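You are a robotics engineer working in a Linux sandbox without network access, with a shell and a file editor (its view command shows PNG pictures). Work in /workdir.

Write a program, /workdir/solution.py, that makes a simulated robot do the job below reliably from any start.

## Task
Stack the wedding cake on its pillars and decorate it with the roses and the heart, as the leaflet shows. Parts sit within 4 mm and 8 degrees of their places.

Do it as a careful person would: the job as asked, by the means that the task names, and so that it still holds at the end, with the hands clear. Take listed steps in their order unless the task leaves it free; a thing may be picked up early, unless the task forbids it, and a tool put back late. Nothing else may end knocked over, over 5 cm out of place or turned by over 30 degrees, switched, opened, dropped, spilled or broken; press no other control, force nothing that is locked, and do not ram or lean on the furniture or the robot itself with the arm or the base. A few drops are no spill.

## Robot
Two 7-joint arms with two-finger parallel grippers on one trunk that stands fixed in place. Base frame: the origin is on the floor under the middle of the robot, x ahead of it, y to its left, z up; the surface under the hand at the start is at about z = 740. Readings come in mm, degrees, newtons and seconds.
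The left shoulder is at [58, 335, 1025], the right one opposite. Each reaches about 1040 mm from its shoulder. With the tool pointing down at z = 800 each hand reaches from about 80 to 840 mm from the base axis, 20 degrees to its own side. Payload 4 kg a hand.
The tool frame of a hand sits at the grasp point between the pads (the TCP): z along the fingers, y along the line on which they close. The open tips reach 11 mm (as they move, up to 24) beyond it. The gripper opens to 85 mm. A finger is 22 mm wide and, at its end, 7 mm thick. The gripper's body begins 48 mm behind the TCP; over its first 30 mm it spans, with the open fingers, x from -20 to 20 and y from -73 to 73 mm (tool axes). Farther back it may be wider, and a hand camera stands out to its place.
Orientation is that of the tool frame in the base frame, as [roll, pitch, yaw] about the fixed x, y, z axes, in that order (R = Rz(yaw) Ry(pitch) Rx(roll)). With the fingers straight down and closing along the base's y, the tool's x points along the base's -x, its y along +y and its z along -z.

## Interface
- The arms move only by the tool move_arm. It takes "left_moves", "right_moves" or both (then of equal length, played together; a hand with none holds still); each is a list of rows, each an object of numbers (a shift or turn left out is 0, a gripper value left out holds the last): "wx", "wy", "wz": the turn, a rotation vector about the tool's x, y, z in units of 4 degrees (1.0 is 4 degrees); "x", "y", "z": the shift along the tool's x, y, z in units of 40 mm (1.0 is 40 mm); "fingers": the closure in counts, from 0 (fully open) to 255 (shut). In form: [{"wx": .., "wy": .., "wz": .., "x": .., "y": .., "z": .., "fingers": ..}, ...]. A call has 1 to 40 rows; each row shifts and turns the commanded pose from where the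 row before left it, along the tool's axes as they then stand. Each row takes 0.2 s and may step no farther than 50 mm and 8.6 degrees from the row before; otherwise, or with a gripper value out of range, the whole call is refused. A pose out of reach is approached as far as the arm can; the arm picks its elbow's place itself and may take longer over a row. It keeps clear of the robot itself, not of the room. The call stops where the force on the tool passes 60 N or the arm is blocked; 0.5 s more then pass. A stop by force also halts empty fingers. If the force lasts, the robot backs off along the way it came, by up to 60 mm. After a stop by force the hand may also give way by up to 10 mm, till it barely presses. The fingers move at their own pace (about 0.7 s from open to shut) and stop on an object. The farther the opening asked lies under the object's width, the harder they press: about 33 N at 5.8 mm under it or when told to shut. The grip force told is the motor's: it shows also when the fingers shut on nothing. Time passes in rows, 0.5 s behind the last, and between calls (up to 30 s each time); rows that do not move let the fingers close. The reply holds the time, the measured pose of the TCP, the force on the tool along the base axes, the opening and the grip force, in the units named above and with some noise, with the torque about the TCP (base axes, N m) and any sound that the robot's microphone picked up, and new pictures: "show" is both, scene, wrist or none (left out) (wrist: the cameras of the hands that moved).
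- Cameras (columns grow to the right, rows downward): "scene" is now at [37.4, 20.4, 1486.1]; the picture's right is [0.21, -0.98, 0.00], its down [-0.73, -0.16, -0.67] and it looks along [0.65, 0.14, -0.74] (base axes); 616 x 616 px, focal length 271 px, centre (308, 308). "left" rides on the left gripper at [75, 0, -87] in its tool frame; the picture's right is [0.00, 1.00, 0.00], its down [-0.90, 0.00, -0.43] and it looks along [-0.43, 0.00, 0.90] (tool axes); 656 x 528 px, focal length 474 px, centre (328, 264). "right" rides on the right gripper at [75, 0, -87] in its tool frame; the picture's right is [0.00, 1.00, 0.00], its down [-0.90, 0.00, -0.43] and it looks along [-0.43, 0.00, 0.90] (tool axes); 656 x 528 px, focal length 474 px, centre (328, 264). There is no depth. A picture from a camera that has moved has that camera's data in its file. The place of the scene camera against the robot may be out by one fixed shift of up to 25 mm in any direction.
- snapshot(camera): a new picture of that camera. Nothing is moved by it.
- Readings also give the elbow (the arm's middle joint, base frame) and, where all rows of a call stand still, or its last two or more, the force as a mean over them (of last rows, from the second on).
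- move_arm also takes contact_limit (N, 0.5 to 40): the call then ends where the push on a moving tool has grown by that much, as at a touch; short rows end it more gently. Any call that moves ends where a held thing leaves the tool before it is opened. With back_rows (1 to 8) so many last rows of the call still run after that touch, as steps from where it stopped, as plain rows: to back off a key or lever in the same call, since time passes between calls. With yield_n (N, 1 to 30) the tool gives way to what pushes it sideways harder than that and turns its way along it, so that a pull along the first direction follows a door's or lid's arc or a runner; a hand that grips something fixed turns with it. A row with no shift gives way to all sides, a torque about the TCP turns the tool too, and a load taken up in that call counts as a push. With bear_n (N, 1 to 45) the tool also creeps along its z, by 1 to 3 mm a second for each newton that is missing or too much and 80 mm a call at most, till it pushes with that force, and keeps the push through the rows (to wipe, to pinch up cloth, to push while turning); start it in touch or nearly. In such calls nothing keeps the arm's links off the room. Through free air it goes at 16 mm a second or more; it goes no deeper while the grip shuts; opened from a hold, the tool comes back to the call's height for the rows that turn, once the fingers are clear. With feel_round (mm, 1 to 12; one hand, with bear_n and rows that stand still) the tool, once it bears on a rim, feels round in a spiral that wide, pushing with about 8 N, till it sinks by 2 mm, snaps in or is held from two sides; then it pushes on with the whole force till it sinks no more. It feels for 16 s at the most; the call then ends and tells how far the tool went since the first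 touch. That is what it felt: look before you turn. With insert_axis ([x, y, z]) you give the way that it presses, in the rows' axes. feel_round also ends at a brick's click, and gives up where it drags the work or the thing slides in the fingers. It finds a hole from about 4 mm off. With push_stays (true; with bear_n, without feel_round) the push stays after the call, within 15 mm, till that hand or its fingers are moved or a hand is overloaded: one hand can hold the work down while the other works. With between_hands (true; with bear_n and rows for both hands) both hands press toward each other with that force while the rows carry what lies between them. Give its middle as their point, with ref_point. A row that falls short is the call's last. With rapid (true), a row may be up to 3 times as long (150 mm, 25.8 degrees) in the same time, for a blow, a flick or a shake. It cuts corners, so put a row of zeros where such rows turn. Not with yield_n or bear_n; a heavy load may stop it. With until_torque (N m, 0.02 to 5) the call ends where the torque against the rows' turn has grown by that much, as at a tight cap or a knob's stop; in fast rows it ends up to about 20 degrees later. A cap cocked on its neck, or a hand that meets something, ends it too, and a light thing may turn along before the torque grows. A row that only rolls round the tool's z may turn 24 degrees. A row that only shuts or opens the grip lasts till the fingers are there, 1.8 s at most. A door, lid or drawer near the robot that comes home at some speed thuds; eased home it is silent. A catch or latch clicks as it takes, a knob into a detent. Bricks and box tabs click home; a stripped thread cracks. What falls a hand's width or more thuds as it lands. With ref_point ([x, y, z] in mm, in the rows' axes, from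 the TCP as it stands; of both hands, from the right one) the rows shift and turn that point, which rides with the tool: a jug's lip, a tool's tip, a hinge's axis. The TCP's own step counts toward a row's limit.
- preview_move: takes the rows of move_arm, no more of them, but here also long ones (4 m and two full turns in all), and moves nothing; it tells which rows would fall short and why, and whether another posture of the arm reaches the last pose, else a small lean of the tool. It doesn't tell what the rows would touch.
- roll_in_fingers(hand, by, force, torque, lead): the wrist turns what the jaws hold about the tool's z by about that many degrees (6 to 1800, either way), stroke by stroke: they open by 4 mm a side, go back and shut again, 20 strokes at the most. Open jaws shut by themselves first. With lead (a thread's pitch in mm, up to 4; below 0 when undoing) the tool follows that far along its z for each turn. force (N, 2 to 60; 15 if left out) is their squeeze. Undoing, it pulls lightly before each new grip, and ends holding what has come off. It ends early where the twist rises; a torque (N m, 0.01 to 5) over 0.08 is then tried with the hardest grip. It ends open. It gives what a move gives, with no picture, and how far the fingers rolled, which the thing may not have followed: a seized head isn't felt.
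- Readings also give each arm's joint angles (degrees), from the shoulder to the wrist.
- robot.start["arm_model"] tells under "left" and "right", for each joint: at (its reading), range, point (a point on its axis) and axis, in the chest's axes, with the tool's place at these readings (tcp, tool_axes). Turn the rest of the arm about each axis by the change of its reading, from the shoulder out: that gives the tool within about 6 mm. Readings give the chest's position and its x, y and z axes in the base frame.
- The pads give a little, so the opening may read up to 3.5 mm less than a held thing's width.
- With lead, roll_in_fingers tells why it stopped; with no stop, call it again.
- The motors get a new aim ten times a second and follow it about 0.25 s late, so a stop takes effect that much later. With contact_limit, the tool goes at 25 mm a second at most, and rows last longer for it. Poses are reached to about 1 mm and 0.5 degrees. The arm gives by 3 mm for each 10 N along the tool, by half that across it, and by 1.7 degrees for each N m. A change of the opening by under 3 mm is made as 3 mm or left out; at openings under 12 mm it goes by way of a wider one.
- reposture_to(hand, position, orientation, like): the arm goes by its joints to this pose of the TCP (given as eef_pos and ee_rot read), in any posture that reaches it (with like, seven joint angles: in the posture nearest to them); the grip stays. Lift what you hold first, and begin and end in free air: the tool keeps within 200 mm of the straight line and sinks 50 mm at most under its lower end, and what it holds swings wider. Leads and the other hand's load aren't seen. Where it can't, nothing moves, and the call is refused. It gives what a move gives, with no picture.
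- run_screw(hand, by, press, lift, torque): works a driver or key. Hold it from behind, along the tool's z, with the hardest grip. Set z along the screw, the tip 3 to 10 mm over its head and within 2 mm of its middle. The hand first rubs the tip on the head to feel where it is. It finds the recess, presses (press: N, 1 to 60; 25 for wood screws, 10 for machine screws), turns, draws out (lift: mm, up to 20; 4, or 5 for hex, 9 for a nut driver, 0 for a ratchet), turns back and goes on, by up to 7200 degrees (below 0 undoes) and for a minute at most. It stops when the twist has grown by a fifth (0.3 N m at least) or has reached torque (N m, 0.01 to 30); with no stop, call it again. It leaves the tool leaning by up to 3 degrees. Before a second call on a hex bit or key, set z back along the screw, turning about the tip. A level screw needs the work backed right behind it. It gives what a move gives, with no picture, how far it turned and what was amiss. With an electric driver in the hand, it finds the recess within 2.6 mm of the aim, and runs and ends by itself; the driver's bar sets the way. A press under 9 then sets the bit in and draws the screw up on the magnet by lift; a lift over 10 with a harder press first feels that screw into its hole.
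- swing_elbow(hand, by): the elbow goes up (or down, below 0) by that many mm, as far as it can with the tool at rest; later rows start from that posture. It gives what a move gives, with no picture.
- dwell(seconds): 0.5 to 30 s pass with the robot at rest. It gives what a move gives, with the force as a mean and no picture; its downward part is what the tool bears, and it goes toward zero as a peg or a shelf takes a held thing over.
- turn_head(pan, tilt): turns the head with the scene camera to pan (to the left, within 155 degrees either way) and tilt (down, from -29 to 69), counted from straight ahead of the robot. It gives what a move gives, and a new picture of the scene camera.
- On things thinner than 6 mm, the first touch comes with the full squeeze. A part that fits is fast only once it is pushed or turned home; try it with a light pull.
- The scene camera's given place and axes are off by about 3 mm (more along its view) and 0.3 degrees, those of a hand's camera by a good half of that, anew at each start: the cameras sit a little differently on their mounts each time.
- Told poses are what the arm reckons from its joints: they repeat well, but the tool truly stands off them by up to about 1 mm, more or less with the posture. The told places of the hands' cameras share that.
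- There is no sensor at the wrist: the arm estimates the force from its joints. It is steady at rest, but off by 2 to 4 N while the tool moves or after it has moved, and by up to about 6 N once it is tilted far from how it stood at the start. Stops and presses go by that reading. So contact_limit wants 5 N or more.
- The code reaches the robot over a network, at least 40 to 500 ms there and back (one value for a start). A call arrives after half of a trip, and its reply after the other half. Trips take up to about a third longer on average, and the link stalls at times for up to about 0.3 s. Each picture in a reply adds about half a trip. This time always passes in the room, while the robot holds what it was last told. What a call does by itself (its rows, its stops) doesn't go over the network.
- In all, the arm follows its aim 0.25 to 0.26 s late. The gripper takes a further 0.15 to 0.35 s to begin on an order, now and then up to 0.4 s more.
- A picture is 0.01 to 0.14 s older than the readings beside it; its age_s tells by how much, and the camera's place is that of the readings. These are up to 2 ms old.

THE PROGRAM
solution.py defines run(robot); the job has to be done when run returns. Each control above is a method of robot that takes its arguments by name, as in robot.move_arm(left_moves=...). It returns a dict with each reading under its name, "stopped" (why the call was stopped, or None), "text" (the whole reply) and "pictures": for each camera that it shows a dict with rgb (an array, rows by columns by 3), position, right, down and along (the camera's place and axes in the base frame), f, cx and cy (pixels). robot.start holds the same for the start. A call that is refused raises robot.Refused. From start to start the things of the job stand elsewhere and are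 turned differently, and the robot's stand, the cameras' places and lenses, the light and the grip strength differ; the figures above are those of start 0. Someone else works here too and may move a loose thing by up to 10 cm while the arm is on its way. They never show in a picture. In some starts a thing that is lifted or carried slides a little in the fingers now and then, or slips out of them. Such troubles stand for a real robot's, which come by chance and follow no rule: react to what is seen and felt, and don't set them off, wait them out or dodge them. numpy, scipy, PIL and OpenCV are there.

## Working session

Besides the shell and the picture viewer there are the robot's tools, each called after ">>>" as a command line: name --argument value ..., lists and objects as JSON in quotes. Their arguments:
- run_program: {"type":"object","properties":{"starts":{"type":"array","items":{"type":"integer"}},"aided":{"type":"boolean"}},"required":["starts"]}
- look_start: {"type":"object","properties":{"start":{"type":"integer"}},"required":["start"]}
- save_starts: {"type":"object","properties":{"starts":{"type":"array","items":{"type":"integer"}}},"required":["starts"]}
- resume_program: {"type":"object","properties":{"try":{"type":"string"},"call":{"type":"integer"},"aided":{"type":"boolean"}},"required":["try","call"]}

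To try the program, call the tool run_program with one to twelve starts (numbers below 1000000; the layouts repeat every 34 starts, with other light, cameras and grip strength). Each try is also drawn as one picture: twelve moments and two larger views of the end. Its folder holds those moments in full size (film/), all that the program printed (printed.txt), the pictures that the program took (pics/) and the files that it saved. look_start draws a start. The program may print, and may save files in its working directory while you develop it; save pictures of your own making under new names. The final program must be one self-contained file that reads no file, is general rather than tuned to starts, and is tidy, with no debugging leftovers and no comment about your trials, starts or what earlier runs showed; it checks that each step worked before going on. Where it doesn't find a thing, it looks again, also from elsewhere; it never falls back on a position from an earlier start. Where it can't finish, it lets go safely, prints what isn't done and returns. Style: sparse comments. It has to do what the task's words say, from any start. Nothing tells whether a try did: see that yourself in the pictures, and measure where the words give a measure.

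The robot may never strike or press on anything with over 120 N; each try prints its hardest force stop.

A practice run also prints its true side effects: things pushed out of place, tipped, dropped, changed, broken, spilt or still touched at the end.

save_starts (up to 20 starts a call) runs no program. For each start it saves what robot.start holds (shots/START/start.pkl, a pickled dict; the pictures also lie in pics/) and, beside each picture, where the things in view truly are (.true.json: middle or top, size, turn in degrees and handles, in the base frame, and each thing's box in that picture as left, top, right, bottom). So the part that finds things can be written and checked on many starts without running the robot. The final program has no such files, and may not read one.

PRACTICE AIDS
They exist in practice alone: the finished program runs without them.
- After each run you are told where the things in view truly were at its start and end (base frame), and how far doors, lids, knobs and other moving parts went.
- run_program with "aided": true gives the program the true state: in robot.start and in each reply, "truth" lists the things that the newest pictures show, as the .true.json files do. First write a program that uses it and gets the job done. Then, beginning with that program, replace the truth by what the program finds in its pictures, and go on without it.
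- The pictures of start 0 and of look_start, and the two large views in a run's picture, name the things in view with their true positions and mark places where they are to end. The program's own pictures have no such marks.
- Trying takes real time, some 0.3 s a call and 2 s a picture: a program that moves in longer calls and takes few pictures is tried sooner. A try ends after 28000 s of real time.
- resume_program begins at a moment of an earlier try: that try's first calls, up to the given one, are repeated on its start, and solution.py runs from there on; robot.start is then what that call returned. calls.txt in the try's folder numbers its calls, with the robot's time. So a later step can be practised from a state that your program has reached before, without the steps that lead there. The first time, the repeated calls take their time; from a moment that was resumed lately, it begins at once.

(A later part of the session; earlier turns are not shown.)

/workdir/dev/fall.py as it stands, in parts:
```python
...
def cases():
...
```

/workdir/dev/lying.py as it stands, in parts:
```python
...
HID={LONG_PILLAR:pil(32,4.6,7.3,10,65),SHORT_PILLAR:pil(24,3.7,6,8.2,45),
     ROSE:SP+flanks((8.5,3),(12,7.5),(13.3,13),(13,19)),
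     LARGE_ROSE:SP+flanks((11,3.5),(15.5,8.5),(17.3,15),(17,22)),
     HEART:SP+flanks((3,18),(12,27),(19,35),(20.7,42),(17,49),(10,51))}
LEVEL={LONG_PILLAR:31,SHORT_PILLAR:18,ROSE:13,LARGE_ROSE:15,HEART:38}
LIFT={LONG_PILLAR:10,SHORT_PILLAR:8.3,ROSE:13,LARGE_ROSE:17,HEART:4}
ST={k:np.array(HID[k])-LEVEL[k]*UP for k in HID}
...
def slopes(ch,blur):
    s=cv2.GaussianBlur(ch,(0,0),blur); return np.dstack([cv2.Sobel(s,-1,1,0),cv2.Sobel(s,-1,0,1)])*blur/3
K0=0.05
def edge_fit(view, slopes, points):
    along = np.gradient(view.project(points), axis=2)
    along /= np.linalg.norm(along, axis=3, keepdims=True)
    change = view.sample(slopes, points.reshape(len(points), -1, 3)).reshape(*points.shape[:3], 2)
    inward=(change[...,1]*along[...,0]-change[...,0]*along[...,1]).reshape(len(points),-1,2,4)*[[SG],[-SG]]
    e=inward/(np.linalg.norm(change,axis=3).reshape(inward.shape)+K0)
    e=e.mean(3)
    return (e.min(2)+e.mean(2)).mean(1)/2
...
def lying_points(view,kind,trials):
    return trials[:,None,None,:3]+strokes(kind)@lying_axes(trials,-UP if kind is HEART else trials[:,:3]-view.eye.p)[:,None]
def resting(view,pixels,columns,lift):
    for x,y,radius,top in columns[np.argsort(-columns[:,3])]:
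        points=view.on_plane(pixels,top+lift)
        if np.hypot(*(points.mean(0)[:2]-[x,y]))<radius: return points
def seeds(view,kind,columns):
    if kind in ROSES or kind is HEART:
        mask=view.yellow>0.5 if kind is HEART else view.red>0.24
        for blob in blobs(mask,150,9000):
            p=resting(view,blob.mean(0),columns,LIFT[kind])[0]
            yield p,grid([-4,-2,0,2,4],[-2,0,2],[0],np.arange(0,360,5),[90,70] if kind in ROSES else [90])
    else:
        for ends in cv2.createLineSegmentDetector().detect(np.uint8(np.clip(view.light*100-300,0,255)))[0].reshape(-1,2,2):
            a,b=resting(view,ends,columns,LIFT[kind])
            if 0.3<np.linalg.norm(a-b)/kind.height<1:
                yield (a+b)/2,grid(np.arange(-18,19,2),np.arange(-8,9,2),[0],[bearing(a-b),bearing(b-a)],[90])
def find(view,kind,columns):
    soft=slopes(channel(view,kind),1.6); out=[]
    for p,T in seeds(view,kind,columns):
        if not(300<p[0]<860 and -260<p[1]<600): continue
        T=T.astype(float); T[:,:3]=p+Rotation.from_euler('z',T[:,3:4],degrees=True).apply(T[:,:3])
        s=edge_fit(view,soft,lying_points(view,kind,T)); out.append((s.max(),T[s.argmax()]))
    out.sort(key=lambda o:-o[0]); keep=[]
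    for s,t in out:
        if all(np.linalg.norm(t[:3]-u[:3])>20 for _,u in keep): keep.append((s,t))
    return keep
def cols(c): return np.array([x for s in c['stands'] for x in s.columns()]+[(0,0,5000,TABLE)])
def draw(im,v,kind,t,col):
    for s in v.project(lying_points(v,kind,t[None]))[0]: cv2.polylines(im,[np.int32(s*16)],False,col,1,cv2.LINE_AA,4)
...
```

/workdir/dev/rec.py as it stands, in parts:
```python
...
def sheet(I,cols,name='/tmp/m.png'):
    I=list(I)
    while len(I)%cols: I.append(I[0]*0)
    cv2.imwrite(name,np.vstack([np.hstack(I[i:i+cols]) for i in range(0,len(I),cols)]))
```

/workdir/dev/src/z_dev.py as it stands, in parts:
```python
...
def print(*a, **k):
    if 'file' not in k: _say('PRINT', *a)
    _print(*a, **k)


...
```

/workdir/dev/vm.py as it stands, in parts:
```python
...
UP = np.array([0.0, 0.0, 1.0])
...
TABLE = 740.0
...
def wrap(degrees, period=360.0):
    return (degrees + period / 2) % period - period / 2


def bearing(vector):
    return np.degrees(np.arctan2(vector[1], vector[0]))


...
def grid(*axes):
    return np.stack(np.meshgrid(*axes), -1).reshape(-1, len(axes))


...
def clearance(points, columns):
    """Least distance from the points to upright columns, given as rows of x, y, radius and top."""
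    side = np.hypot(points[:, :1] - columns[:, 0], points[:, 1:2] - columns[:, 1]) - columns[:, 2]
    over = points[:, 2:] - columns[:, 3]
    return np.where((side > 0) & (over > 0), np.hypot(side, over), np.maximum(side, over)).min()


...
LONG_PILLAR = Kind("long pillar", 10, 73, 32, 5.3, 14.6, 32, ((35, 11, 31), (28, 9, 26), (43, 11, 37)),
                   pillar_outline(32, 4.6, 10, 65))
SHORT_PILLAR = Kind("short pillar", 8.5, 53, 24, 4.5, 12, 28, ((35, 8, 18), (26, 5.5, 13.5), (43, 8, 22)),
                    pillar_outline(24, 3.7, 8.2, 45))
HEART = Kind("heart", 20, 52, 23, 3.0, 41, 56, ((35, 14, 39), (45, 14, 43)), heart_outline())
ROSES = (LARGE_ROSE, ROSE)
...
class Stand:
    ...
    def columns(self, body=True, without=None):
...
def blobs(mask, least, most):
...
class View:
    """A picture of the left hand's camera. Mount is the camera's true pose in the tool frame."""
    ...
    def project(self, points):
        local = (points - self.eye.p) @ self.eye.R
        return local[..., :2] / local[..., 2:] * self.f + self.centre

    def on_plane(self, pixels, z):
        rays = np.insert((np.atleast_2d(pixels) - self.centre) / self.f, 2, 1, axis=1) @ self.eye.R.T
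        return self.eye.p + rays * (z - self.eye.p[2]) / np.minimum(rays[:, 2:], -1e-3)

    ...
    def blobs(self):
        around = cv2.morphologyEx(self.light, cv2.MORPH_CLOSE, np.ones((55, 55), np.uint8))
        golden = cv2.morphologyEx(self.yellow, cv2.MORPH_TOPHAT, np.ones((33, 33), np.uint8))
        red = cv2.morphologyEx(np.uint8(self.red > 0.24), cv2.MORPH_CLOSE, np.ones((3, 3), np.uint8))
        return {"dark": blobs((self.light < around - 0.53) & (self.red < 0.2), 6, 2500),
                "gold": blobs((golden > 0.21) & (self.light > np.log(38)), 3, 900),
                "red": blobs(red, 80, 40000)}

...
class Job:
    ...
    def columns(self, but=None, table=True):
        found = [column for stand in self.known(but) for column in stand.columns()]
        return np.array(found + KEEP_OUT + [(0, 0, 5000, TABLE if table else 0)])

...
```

View /tmp/m.png

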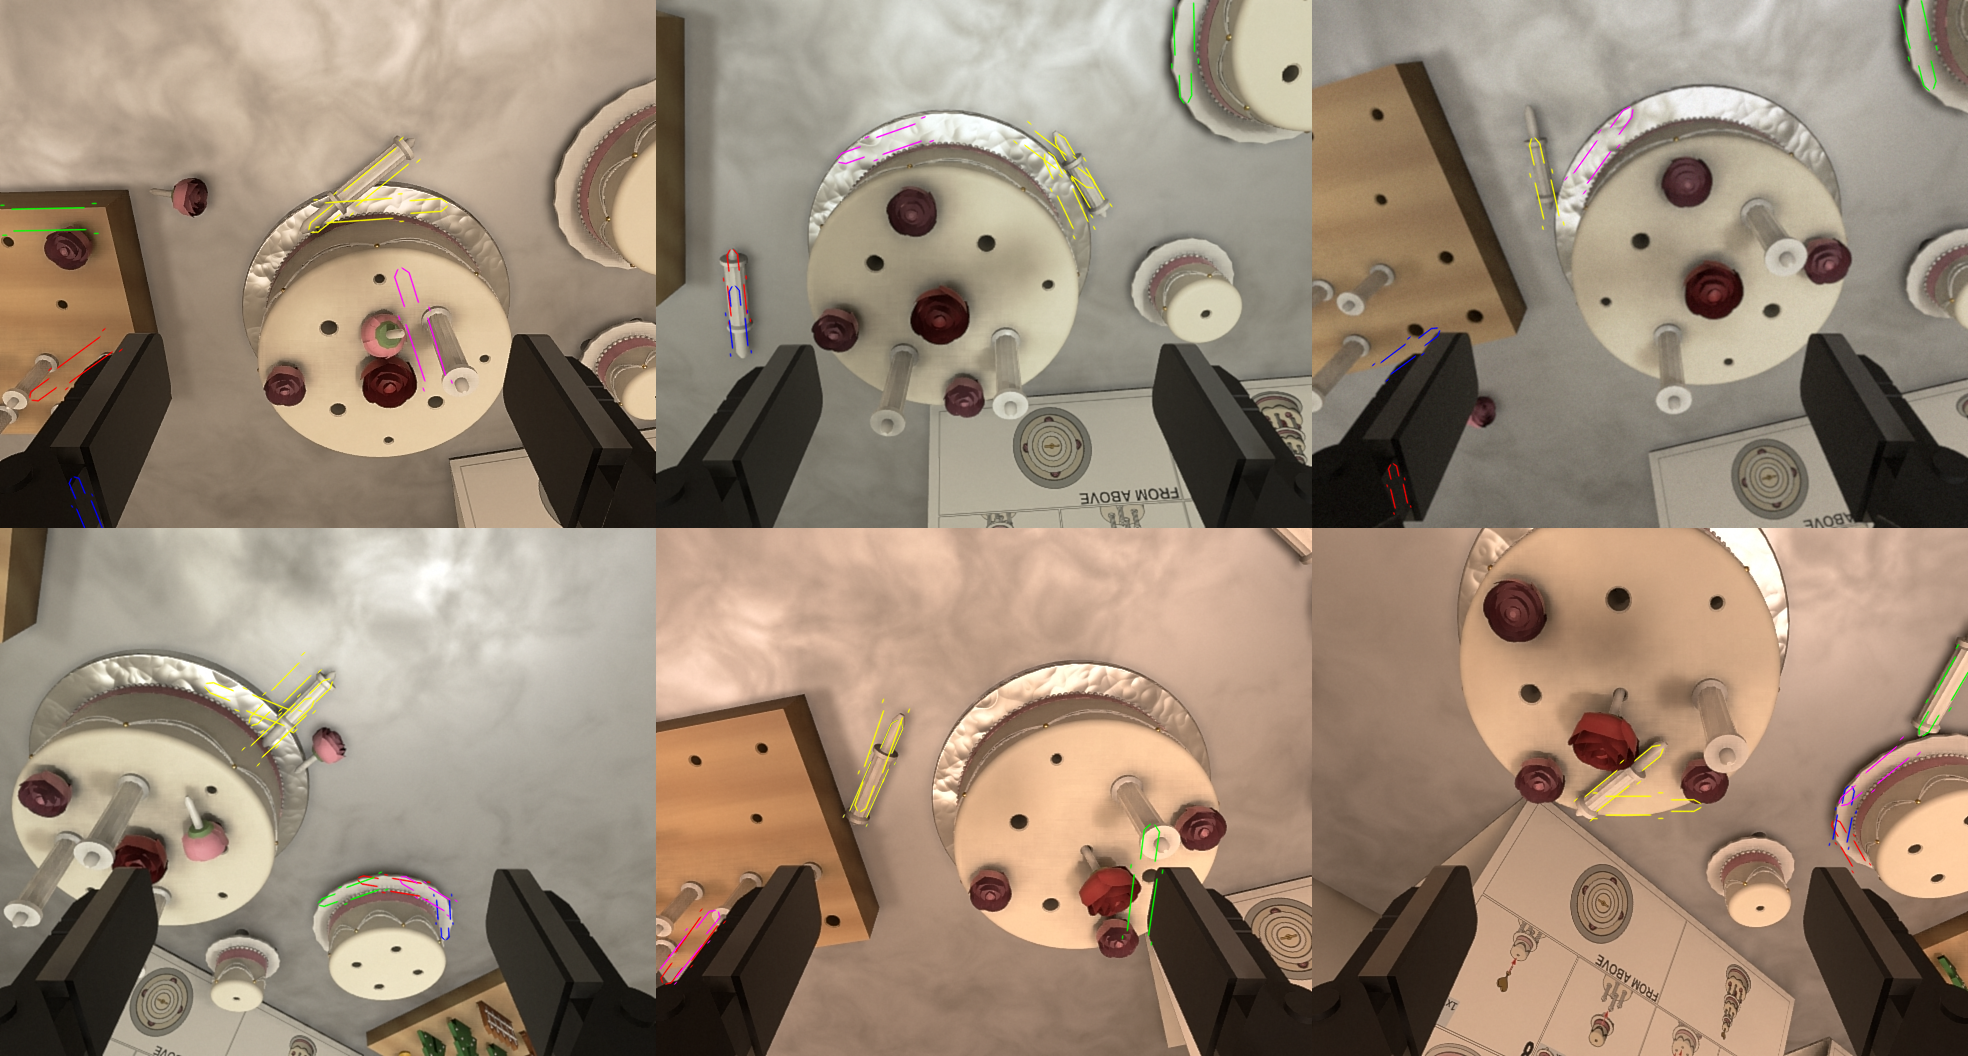

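```bash
cd /workdir/dev; python3 - <<'E'
s=open('lying.py').read()
i=s.index('def resting'); j=s.index('def find')
s=s[:i]+'''def resting(view,pixels,columns,lift):
    for level in np.unique(columns[columns[:,2]>25,3])[::-1]:
        points=view.on_plane(pixels,level+lift); mid=points.mean(0)[None]
        if clearance(mid-(lift+1)*UP,columns)<0:
            return points if clearance(mid,columns)>0 and not(level>TABLE and (level-TABLE)<20) else None
def seeds(view,kind,columns):
    if kind in ROSES or kind is HEART:
        mask=view.yellow>0.5 if kind is HEART else view.red>0.24
        for blob in blobs(mask,150,9000):
            p=resting(view,blob.mean(0),columns,LIFT[kind])
            if p is not None: yield p[0],grid([-4,-2,0,2,4],[-2,0,2],[0],np.arange(0,360,5),[90,70] if kind in ROSES else [90])
    else:
        g=np.uint8(np.clip((view.light-cv2.medianBlur(np.uint8(view.light*40),31)/40)*300+128,0,255))
        for ends in cv2.createLineSegmentDetector().detect(g)[0].reshape(-1,2,2):
            r=resting(view,ends,columns,LIFT[kind])
            if r is None or view.light[int(ends[:,1].mean()),int(ends[:,0].mean())]<np.log(45): continue
            a,b=r
            if 0.25<np.linalg.norm(a-b)/kind.height<1:
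                yield (a+b)/2,grid(np.arange(-18,19,3),np.arange(-7.5,8,1.5),[0],[bearing(a-b),bearing(b-a)],[90])
'''+s[j:]
s=s.replace("e=inward/(np.linalg.norm(change,axis=3).reshape(inward.shape)+K0)","e=(inward-TG*np.abs((change*along).sum(3)).reshape(inward.shape))/(np.linalg.norm(change,axis=3).reshape(inward.shape)+K0)").replace("SG=1","SG=1;TG=0;BL=1.6").replace("kind),1.6)","kind),BL)")
open('lying.py','w').write(s)
E
cat > t17.py <<'E'
import lying,sys
from lying import *
C=[c for c in cases() if 'pillar' in c['kind'].name]
D=[]
allT={}
for c in cases():
    for t in c['truth']: allT.setdefault(c['run'],[]).append(np.array(t['centre']))
for c in C:
    for e in c['E']:
        v=View(pic(e),e['mount'],c['cast']); Ts=[]
        for p,T in seeds(v,c['kind'],cols(c)):
            if not(300<p[0]<860 and -260<p[1]<600): continue
            T=T.astype(float); T[:,:3]=p+Rotation.from_euler('z',T[:,3:4],degrees=True).apply(T[:,:3]); Ts.append(T)
        T=np.vstack(Ts); u=c['truth'][-1]; px=v.project(np.array(u['centre']))
        vis=40<px[0]<616 and 40<px[1]<480 and v.light[int(px[1]),int(px[0])]>np.log(60)
        d=np.linalg.norm(T[:,:2]-u['centre'][:2],axis=1); 
        good=(d<16)&(np.abs(wrap(T[:,3]-u['yaw']-90,180))<8)
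        far=np.min([np.linalg.norm(T[:,:2]-w[:2],axis=1) for w in allT[c['run']]],0)>45
        D.append((c,v.light,v,T,good,far,vis))
print(len(D),np.mean([len(d[3]) for d in D]),[int(d[4].sum()>0) for d in D if d[6]])
for sc,bl,k0,tg in eval(sys.argv[1]):
    lying.TG,lying.K0=tg,k0; G=[];F=[]
    for k in (LONG_PILLAR,SHORT_PILLAR): lying.ST[k]=np.array(HID[k])*[1,sc,1]-LEVEL[k]*UP
    for c,l,v,T,good,far,vis in D:
        sl=slopes(l,bl); s=np.concatenate([lying.edge_fit(v,sl,lying_points(v,c['kind'],t)) for t in np.array_split(T,len(T)//3000+1)])
        if vis: G.append(s[good].max(initial=0))
        F.append(s[far].max(initial=0))
    G=np.sort(G);F=np.sort(F)
    print(sc,bl,k0,tg,'true q',np.quantile(G,[.1,.25,.5,.75]),'false q',np.quantile(F,[.5,.75,.9,1]),'auc %.2f'%(G[:,None]>F).mean(),flush=True)
E
python3 t17.py "product((1,.85,.7),(1.2,),(.05,),(0,1))" & python3 t17.py "product((1,.85,.7),(.8,),(.03,),(0,1))" > /tmp/b.txt; wait; cat /tmp/b.txt
```

```text
38 27576.42105263158 [0, 0, 1, 1, 1, 1, 1, 1, 0, 0, 1, 1, 1, 1, 1, 1, 1, 0, 1, 1, 1, 1, 1, 1, 0, 1, 1, 1, 1, 1, 1, 1, 1, 1, 1, 1, 1]
1 1.2 0.05 0 true q [0.   0.24 0.53 0.6 ] false q [0.44 0.47 0.56 0.65] auc 0.59
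1 1.2 0.05 1 true q [0.   0.03 0.32 0.39] false q [0.22 0.26 0.3  0.5 ] auc 0.57
0.85 1.2 0.05 0 true q [0.   0.3  0.64 0.71] false q [0.45 0.5  0.55 0.73] auc 0.69
0.85 1.2 0.05 1 true q [0.   0.06 0.42 0.49] false q [0.24 0.3  0.34 0.61] auc 0.67
0.7 1.2 0.05 0 true q [0.   0.53 0.66 0.7 ] false q [0.44 0.51 0.58 0.75] auc 0.74
0.7 1.2 0.05 1 true q [0.   0.32 0.45 0.5 ] false q [0.27 0.34 0.4  0.63] auc 0.71
38 27576.42105263158 [0, 0, 1, 1, 1, 1, 1, 1, 0, 0, 1, 1, 1, 1, 1, 1, 1, 0, 1, 1, 1, 1, 1, 1, 0, 1, 1, 1, 1, 1, 1, 1, 1, 1, 1, 1, 1]
1 0.8 0.03 0 true q [0.   0.25 0.56 0.62] false q [0.43 0.47 0.55 0.64] auc 0.60
1 0.8 0.03 1 true q [0.   0.01 0.33 0.4 ] false q [0.2  0.24 0.29 0.48] auc 0.59
0.85 0.8 0.03 0 true q [0.   0.33 0.66 0.72] false q [0.45 0.5  0.54 0.76] auc 0.70
0.85 0.8 0.03 1 true q [0.   0.06 0.44 0.49] false q [0.23 0.29 0.34 0.61] auc 0.68
0.7 0.8 0.03 0 true q [0.   0.57 0.68 0.71] false q [0.44 0.53 0.57 0.79] auc 0.75
0.7 0.8 0.03 1 true q [0.   0.34 0.46 0.49] false q [0.27 0.33 0.41 0.65] auc 0.71
```

```bash
cd /workdir/dev; cat >> t17.py <<'E'
if len(sys.argv)>2:
    R=[]
    for (c,l,v,T,good,far,vis),e in zip(D,[e for c in C for e in c['E']]):
        sl=slopes(l,bl); s=np.concatenate([lying.edge_fit(v,sl,lying_points(v,c['kind'],t)) for t in np.array_split(T,len(T)//3000+1)])
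        R.append((c,e,v,s[good].max(initial=0) if vis else 9,s[far].max(initial=0),T[far][s[far].argmax()],T[good][s[good].argmax()] if good.any() else None))
    I=[]
    def crop(c,e,v,t,p,s):
        im=cv2.imread(e['file'])
        if t is not None: draw(im,v,c['kind'],t,(0,255,0))
        im=cv2.resize(cv2.getRectSubPix(im,(200,200),tuple(map(float,v.project(p)))),(260,260)); cv2.putText(im,'%.2f'%s,(3,18),0,.6,(0,255,255),2); I.append(im)
    for c,e,v,g,f,tf,tg in sorted(R,key=lambda r:r[3])[:12]: crop(c,e,v,tg,np.array(c['truth'][-1]['centre']),g)
    for c,e,v,g,f,tf,tg in sorted(R,key=lambda r:-r[4])[:12]: crop(c,e,v,tf,tf[:3],f)
    sheet(I,6)
E
python3 t17.py "[(.75,1,.03,0)]" v
```

```text
38 27576.42105263158 [0, 0, 1, 1, 1, 1, 1, 1, 0, 0, 1, 1, 1, 1, 1, 1, 1, 0, 1, 1, 1, 1, 1, 1, 0, 1, 1, 1, 1, 1, 1, 1, 1, 1, 1, 1, 1]
0.75 1 0.03 0 true q [0.   0.53 0.71 0.75] false q [0.48 0.55 0.6  0.81] auc 0.74
```

View /tmp/m.png

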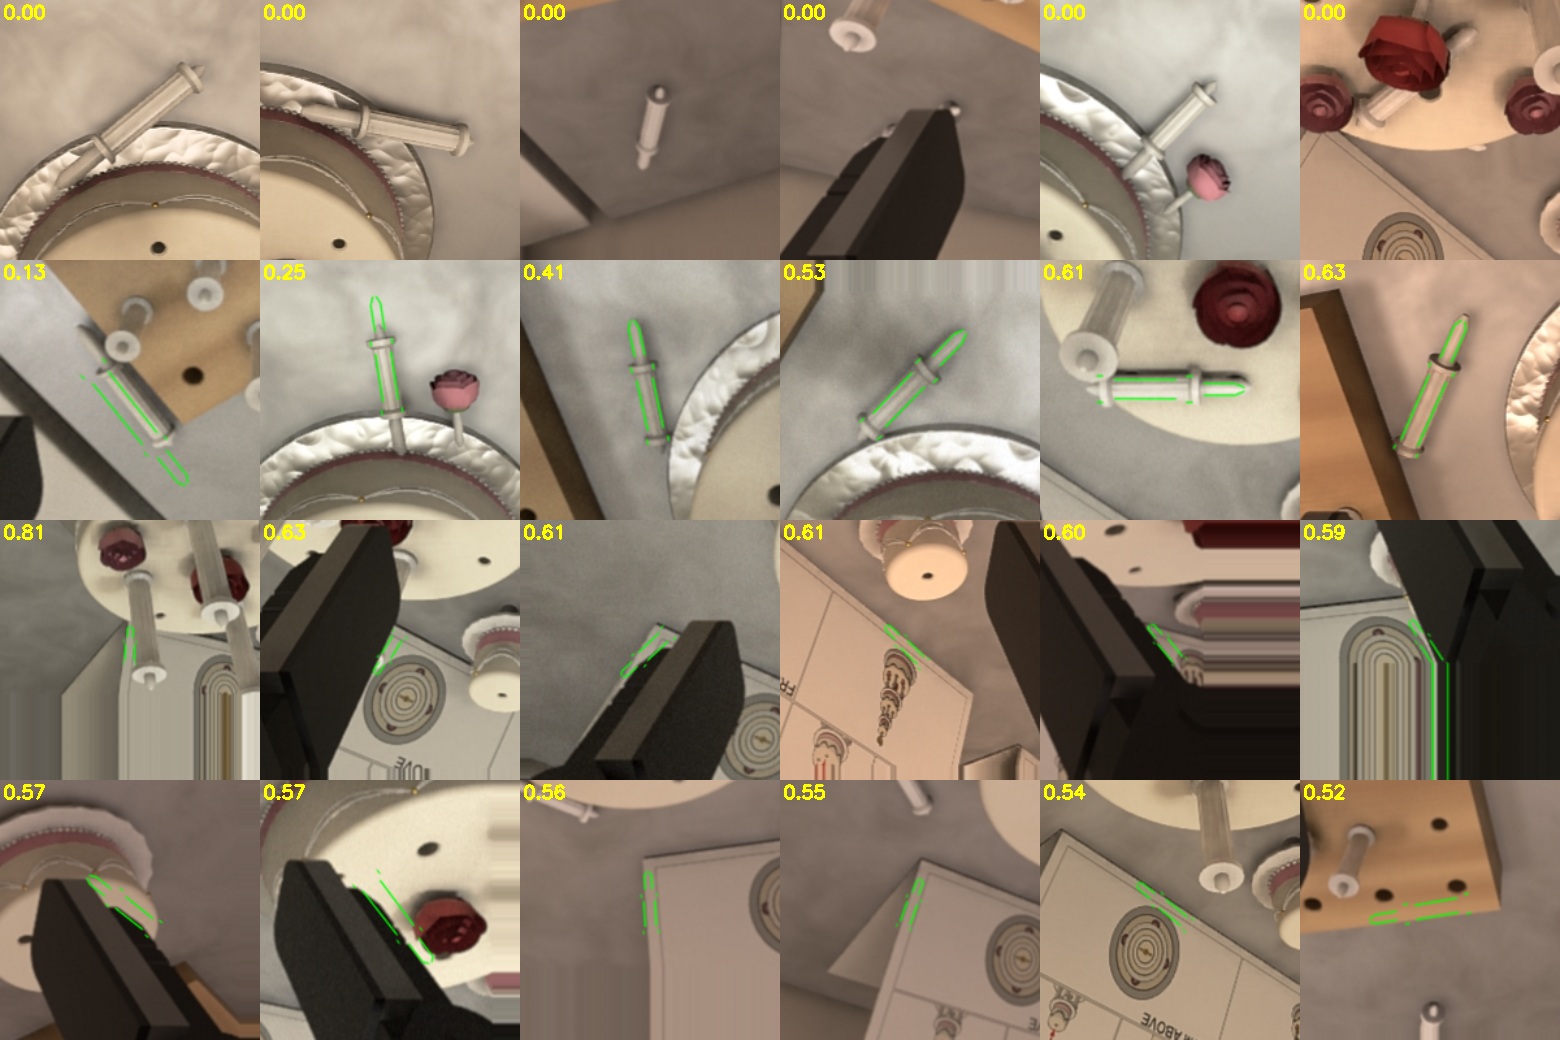

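```bash
cd /workdir/dev; ls; wc -l src/*.py; cat build.sh exp.sh; cat src/a_model.py
```

```text
base.py
build.sh
drop.py
e1.py
e2.py
e3.py
e4.py
e5.py
ed.py
ev.py
exp.sh
fall.py
geo.py
ik.py
inhand.py
joints.py
lying.py
mock.py
mont.py
moved.py
rec.py
src
src_v1
src_v2
src_v3
summ.py
t1.py
t10.py
t11.py
t12.py
t13.py
t14.py
t15.py
t16.py
t17.py
t2.py
t3.py
t3lib.py
t4.py
t5.py
t6.py
t7.py
t8.py
t9.py
up.py
vis0.py
vm.py
  294 src/a_model.py
  270 src/b_vision.py
  151 src/c_moving.py
  533 src/d_job.py
  128 src/z_dev.py
 1376 total
#!/bin/bash
# build.sh [dev]
cd /workdir/dev/src
cat [a-y]_*.py > ../vm.py
if [ "$1" = dev ]; then cat ../vm.py z_dev.py > /workdir/solution.py; else cp ../vm.py /workdir/solution.py; fi
python3 -m pyflakes ../vm.py 2>/dev/null; python3 -c "import ast;ast.parse(open('/workdir/solution.py').read())"; wc -l ../vm.py
#!/bin/bash
# exp.sh file : dev build + experiment appended
cd /workdir/dev; ./build.sh dev >/dev/null; cat "$1" >> /workdir/solution.py; rm -rf /tmp/cnt; mkdir -p /tmp/cnt; python3 -c "import ast;ast.parse(open('/workdir/solution.py').read())"
"""Builds the wedding cake in the leaflet's order. Lengths are in mm, angles in degrees."""
from contextlib import suppress
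from dataclasses import dataclass
from functools import cached_property, lru_cache
from itertools import combinations, islice, product

import cv2
import numpy as np
from scipy.optimize import differential_evolution, least_squares
from scipy.spatial.transform import Rotation

UP = np.array([0.0, 0.0, 1.0])
DOWN = np.diag([-1.0, 1.0, -1.0])
SHOULDER = {"left": np.array([58.0, 335.0, 1025.0]), "right": np.array([58.0, -335.0, 1025.0])}
ARM_LENGTH = 712.0
HAND_LENGTH = 309.5
OPEN = 85.3
TABLE = 740.0
CAMERA_AT = np.array([75.0, 0.0, -87.4])
CAMERA_AXES = np.array([[0.0, -0.9027, -0.4303], [1.0, 0.0, 0.0], [0.0, -0.4303, 0.9027]])


class Trouble(Exception):
    """A step did not work."""


# Geometry

def turn(axis, degrees):
    return Rotation.from_euler(axis, degrees, degrees=True).as_matrix()


def wrap(degrees, period=360.0):
    return (degrees + period / 2) % period - period / 2


def bearing(vector):
    return np.degrees(np.arctan2(vector[1], vector[0]))


def ahead(heading):
    return turn("z", heading)[:, 0]


def leaning(heading, lean):
    """Fingers down and leaning toward the heading, with the camera on the rear side."""
    return turn("z", heading) @ turn("y", -lean) @ DOWN


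class Pose:
    def __init__(self, p, R=np.eye(3)):
        self.p, self.R = np.array(p, float), R

    def __matmul__(self, other):
        return Pose(self.at(other.p), self.R @ other.R)

    def at(self, points):
        return self.p + np.asarray(points, float) @ self.R.T

    def inverse(self):
        return Pose(-self.R.T @ self.p, self.R.T)

    def moved(self, shift):
        return Pose(self.p + shift, self.R)

    def turn_to(self, other):
        return Rotation.from_matrix(self.R.T @ other.R).as_rotvec(degrees=True)

    def toward(self, other, share):
        part = Rotation.from_rotvec(self.turn_to(other) * share, degrees=True).as_matrix()
        return Pose(self.p + (other.p - self.p) * share, self.R @ part)

    def distance(self, other):
        return np.linalg.norm(other.p - self.p)

    def near(self, other):
        return self.distance(other) < 5 and abs(wrap(self.yaw - other.yaw)) < 6

    @property
    def yaw(self):
        return bearing(self.R[:, 0])

    @property
    def tilt(self):
        return np.degrees(np.arccos(min(1.0, self.R[2, 2])))


def upright(p, yaw):
    return Pose(p, turn("z", yaw))


def ring(radius, z, count):
    angles = np.arange(count) * 2 * np.pi / count
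    return np.c_[radius * np.cos(angles), radius * np.sin(angles), np.full(count, z)]


def grid(*axes):
    return np.stack(np.meshgrid(*axes), -1).reshape(-1, len(axes))


def line(start, goal, step):
    """Poses from start to goal, both included."""
    count = max(start.distance(goal) / step, np.linalg.norm(start.turn_to(goal)) / 7, 1)
    return [start.toward(goal, share) for share in np.linspace(0, 1, int(np.ceil(count)) + 1)]


# The hand

def fingertip(opening):
    """How far the tips stand beyond the TCP."""
    return np.sqrt(57.5 ** 2 - (37 - (OPEN - opening) / 2) ** 2) - 33


@lru_cache(maxsize=None)
def hand_points(opening):
    def box(x, y, z, step):
        return grid(*(np.linspace(lo, hi, int(np.ceil((hi - lo) / step)) + 1) for lo, hi in (x, y, z)))

    pad, tip = opening / 2, fingertip(opening)
    finger = np.vstack([box((-11, 11), (pad, pad + 8), (tip - 8, tip), 6),
                        box((-11, 11), (pad, pad + 12), (tip - 22, tip - 14), 8),
                        box((-12, 12), (pad, pad + 17), (tip - 36, tip - 29), 9),
                        box((-14, 14), (pad + 12, pad + 31), (tip - 57, tip - 45), 10),
                        box((-20, 20), (pad + 2, pad + 13), (tip - 50, tip - 39), 11),
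                        box((-20, 20), (25, 45), (-66, -56), 11),
                        box((-12, 12), (50, 68), (-92, -60), 12)])
    wrist = [ring(46, z, 14) for z in range(-300, -110, 20)]
    return np.vstack([finger, finger * [1, -1, 1], *wrist,
                      box((-37, 37), (-43, 43), (-100, -70), 16),
                      box((48, 91), (-16, 16), (-106, -72), 12),
                      box((-60, 60), (-45, 45), (-150, -120), 18)])


def clearance(points, columns):
    """Least distance from the points to upright columns, given as rows of x, y, radius and top."""
    side = np.hypot(points[:, :1] - columns[:, 0], points[:, 1:2] - columns[:, 1]) - columns[:, 2]
    over = points[:, 2:] - columns[:, 3]
    return np.where((side > 0) & (over > 0), np.hypot(side, over), np.maximum(side, over)).min()


def spare_reach(pose, hand="left"):
    return ARM_LENGTH - np.linalg.norm(pose.at([0, 0, -HAND_LENGTH]) - SHOULDER[hand])


def cramped(pose):
    """Whether the left arm would be folded up or have its upper arm upright, where it slips into awkward postures."""
    wrist = pose.at([0, 0, -HAND_LENGTH]) - SHOULDER["left"]
    return np.linalg.norm(wrist) < 330 or np.linalg.norm(wrist - 420 * UP) < 365


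def facing(point):
    return bearing(point - SHOULDER["left"])


def winding(pose):
    """How far the left hand is turned to the left of its arm. The wrist allows from about 0 to 320."""
    return wrap(pose.yaw - facing(pose.p) + 25) + 155


# The kit

def flanks(*profile):
    """Strokes along both sides of a turned shape, given as (radius, height), seen from its -x side."""
    return [np.linspace([0, side * r1, z1], [0, side * r2, z2], 4)
            for (r1, z1), (r2, z2) in zip(profile, profile[1:]) for side in (1, -1)]


def rims(*circles):
    """Strokes along the near side of these circles, or the far side where the radius is negative."""
    angles = np.radians(np.linspace(10, 60, 4))
    return [np.c_[-r * np.cos(angles), side * r * np.sin(angles), np.full(4, z)]
            for r, z in circles for side in (1, -1)]


def pillar_outline(spike, stem, collar, top):
    return np.array(flanks((1.3, -spike), (stem, 4.5 - spike), (stem, -spike / 2), (stem, -6))
                    + flanks((collar, 0.3), (collar, 3.3)) + flanks((3, top + 1), (3, top + 5), (1.3, top + 8.5))
                    + rims((1.3, -spike), (collar, 0.3), (collar, 3.3), (collar, top - 2.7), (collar, top + 0.2)))


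def heart_outline():
    t = np.radians([np.linspace(start, start + 15, 4) for start in (25, 45, 105, 125)])
    height = 35.8 + 1.28 * (13 * np.cos(t) - 5 * np.cos(2 * t) - 2 * np.cos(3 * t) - np.cos(4 * t))
    half = np.stack([np.where(t < 1.5, 0, -2.5), 20.7 * np.sin(t) ** 3, height], -1)
    return np.array([*half, *half * [1, -1, 1], *flanks((0.6, -23), (2.3, -20.5), (2.3, -11), (2.3, -4)),
                     *flanks((6.7, 0.9), (6.7, 3.6)), *rims((0.6, -23), (6.7, 0.9))])


@dataclass(eq=False)
class Kind:
    """A part with a spike. Its origin lies where it meets the surface it stands in."""
    name: str
    radius: float
    height: float
    spike: float
    hole: float
    width: float
    opening: float
    grips: tuple
    outline: np.ndarray

    def tools(self):
        """The tool's poses on the part. A grip is a lean and the place of the pads' front corner."""
        corner = Pose([11, 0, -fingertip(self.width)])
        return [Pose([past, 0, level], leaning(0, lean)) @ corner for lean, past, level in self.grips]

    def points(self):
        return np.vstack([[0, 0, -self.spike], ring(self.hole, 6 - self.spike, 4), ring(self.radius, 0, 8)])


LARGE_ROSE = Kind("large rose", 17.5, 26, 24, 3.0, 34, 48, ((15, 8.5, 10), (25, 9.5, 13.5)),
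                  np.array(rims((11, 2.4), (-16, 22.4))))
ROSE = Kind("rose", 13.5, 22, 24, 3.0, 26.5, 40, ((15, 8.5, 10), (25, 9, 13)),
            np.array(rims((8.4, 2), (-12.4, 19))))
LONG_PILLAR = Kind("long pillar", 10, 73, 32, 5.3, 14.6, 32, ((35, 11, 31), (28, 9, 26), (43, 11, 37)),
                   pillar_outline(32, 4.6, 10, 65))
SHORT_PILLAR = Kind("short pillar", 8.5, 53, 24, 4.5, 12, 28, ((35, 8, 18), (26, 5.5, 13.5), (43, 8, 22)),
                    pillar_outline(24, 3.7, 8.2, 45))
HEART = Kind("heart", 20, 52, 23, 3.0, 41, 56, ((35, 14, 39), (45, 14, 43)), heart_outline())
ROSES = (LARGE_ROSE, ROSE)


@dataclass(eq=False)
class Site:
    """A hole for one kind of part."""
    kind: Kind
    u: float
    v: float
    filled: bool = False


@dataclass
class Mark:
    """Something on a stand that shows as a blob in a picture."""
    look: str
    point: np.ndarray
    size: float
    site: Site = None


class Stand:
    """A tier or the rack. Its place is the middle of its foot, and level the height it should rest at."""

    def __init__(self, name, height, radius, sites, bulk, beads=0):
        self.name, self.height, self.radius, self.sites = name, height, radius, sites
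        self.bulk, self.beads = bulk, beads
        self.place, self.level = None, TABLE

    def hole(self, site):
        return self.place.at([site.u, site.v, self.height])

    def top(self):
        return self.place.at([0, 0, self.height])

    def seat(self):
        """The place of a tier on this one's pillars."""
        return self.place @ Pose([0, 0, self.height + self.sites[-1].kind.height - 8])

    def marks(self):
        marks = [Mark("gold", point, 1.6) for point in ring(self.radius + 0.6, self.height - 7, self.beads)]
        for site in self.sites:
            kind, point = site.kind, np.array([site.u, site.v, self.height])
            if not site.filled:
                marks.append(Mark("dark", point - 0.5 * UP, kind.hole, site))
            elif kind in ROSES:
                marks.append(Mark("red", point + 0.55 * kind.height * UP, kind.radius, site))
        return marks

    def columns(self, body=True, without=None):
        local = list(self.bulk) if body else []
        for site in self.sites:
            if site.filled and site is not without:
                top = self.height + site.kind.height
                spread = [(v, 4.5) for v in range(-16, 17, 4)] if site.kind is HEART else [(0, site.kind.radius)]
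                local += [(site.u, site.v + v, radius, top) for v, radius in spread]
        return [(*self.place.at([u, v, 0])[:2], radius, self.place.p[2] + top) for u, v, radius, top in local]


def square(kind, half):
    return [Site(kind, u, v) for u in (half, -half) for v in (half, -half)]


def make_stands():
    cross = [Site(ROSE, u, v) for u, v in ((70, 0), (0, 70), (0, -70), (-70, 0))]
    rows = [Site(kind, u, v, True) for kind, u in ((ROSE, -78), (SHORT_PILLAR, 26), (LONG_PILLAR, 78))
            for v in (75, 25, -25, -75)]
    return (Stand("rack", 42, 100, [Site(LARGE_ROSE, -26, 50, True), Site(HEART, -26, -50, True), *rows],
                  [(u, v, 50, 42) for u in (-70, 0, 70) for v in (-67, 0, 67)]),
            Stand("bottom tier", 82, 90, [Site(LARGE_ROSE, 0, 0), *cross, *square(LONG_PILLAR, 36)],
                  [(0, 0, 112, 12), (0, 0, 92, 82)], beads=8),
            Stand("middle tier", 66, 55, square(SHORT_PILLAR, 21), [(0, 0, 72, 14), (0, 0, 57, 66)], beads=8),
            Stand("small tier", 59, 27, [Site(HEART, 0, 0)], [(0, 0, 41, 14), (0, 0, 29, 59)], beads=4))
```

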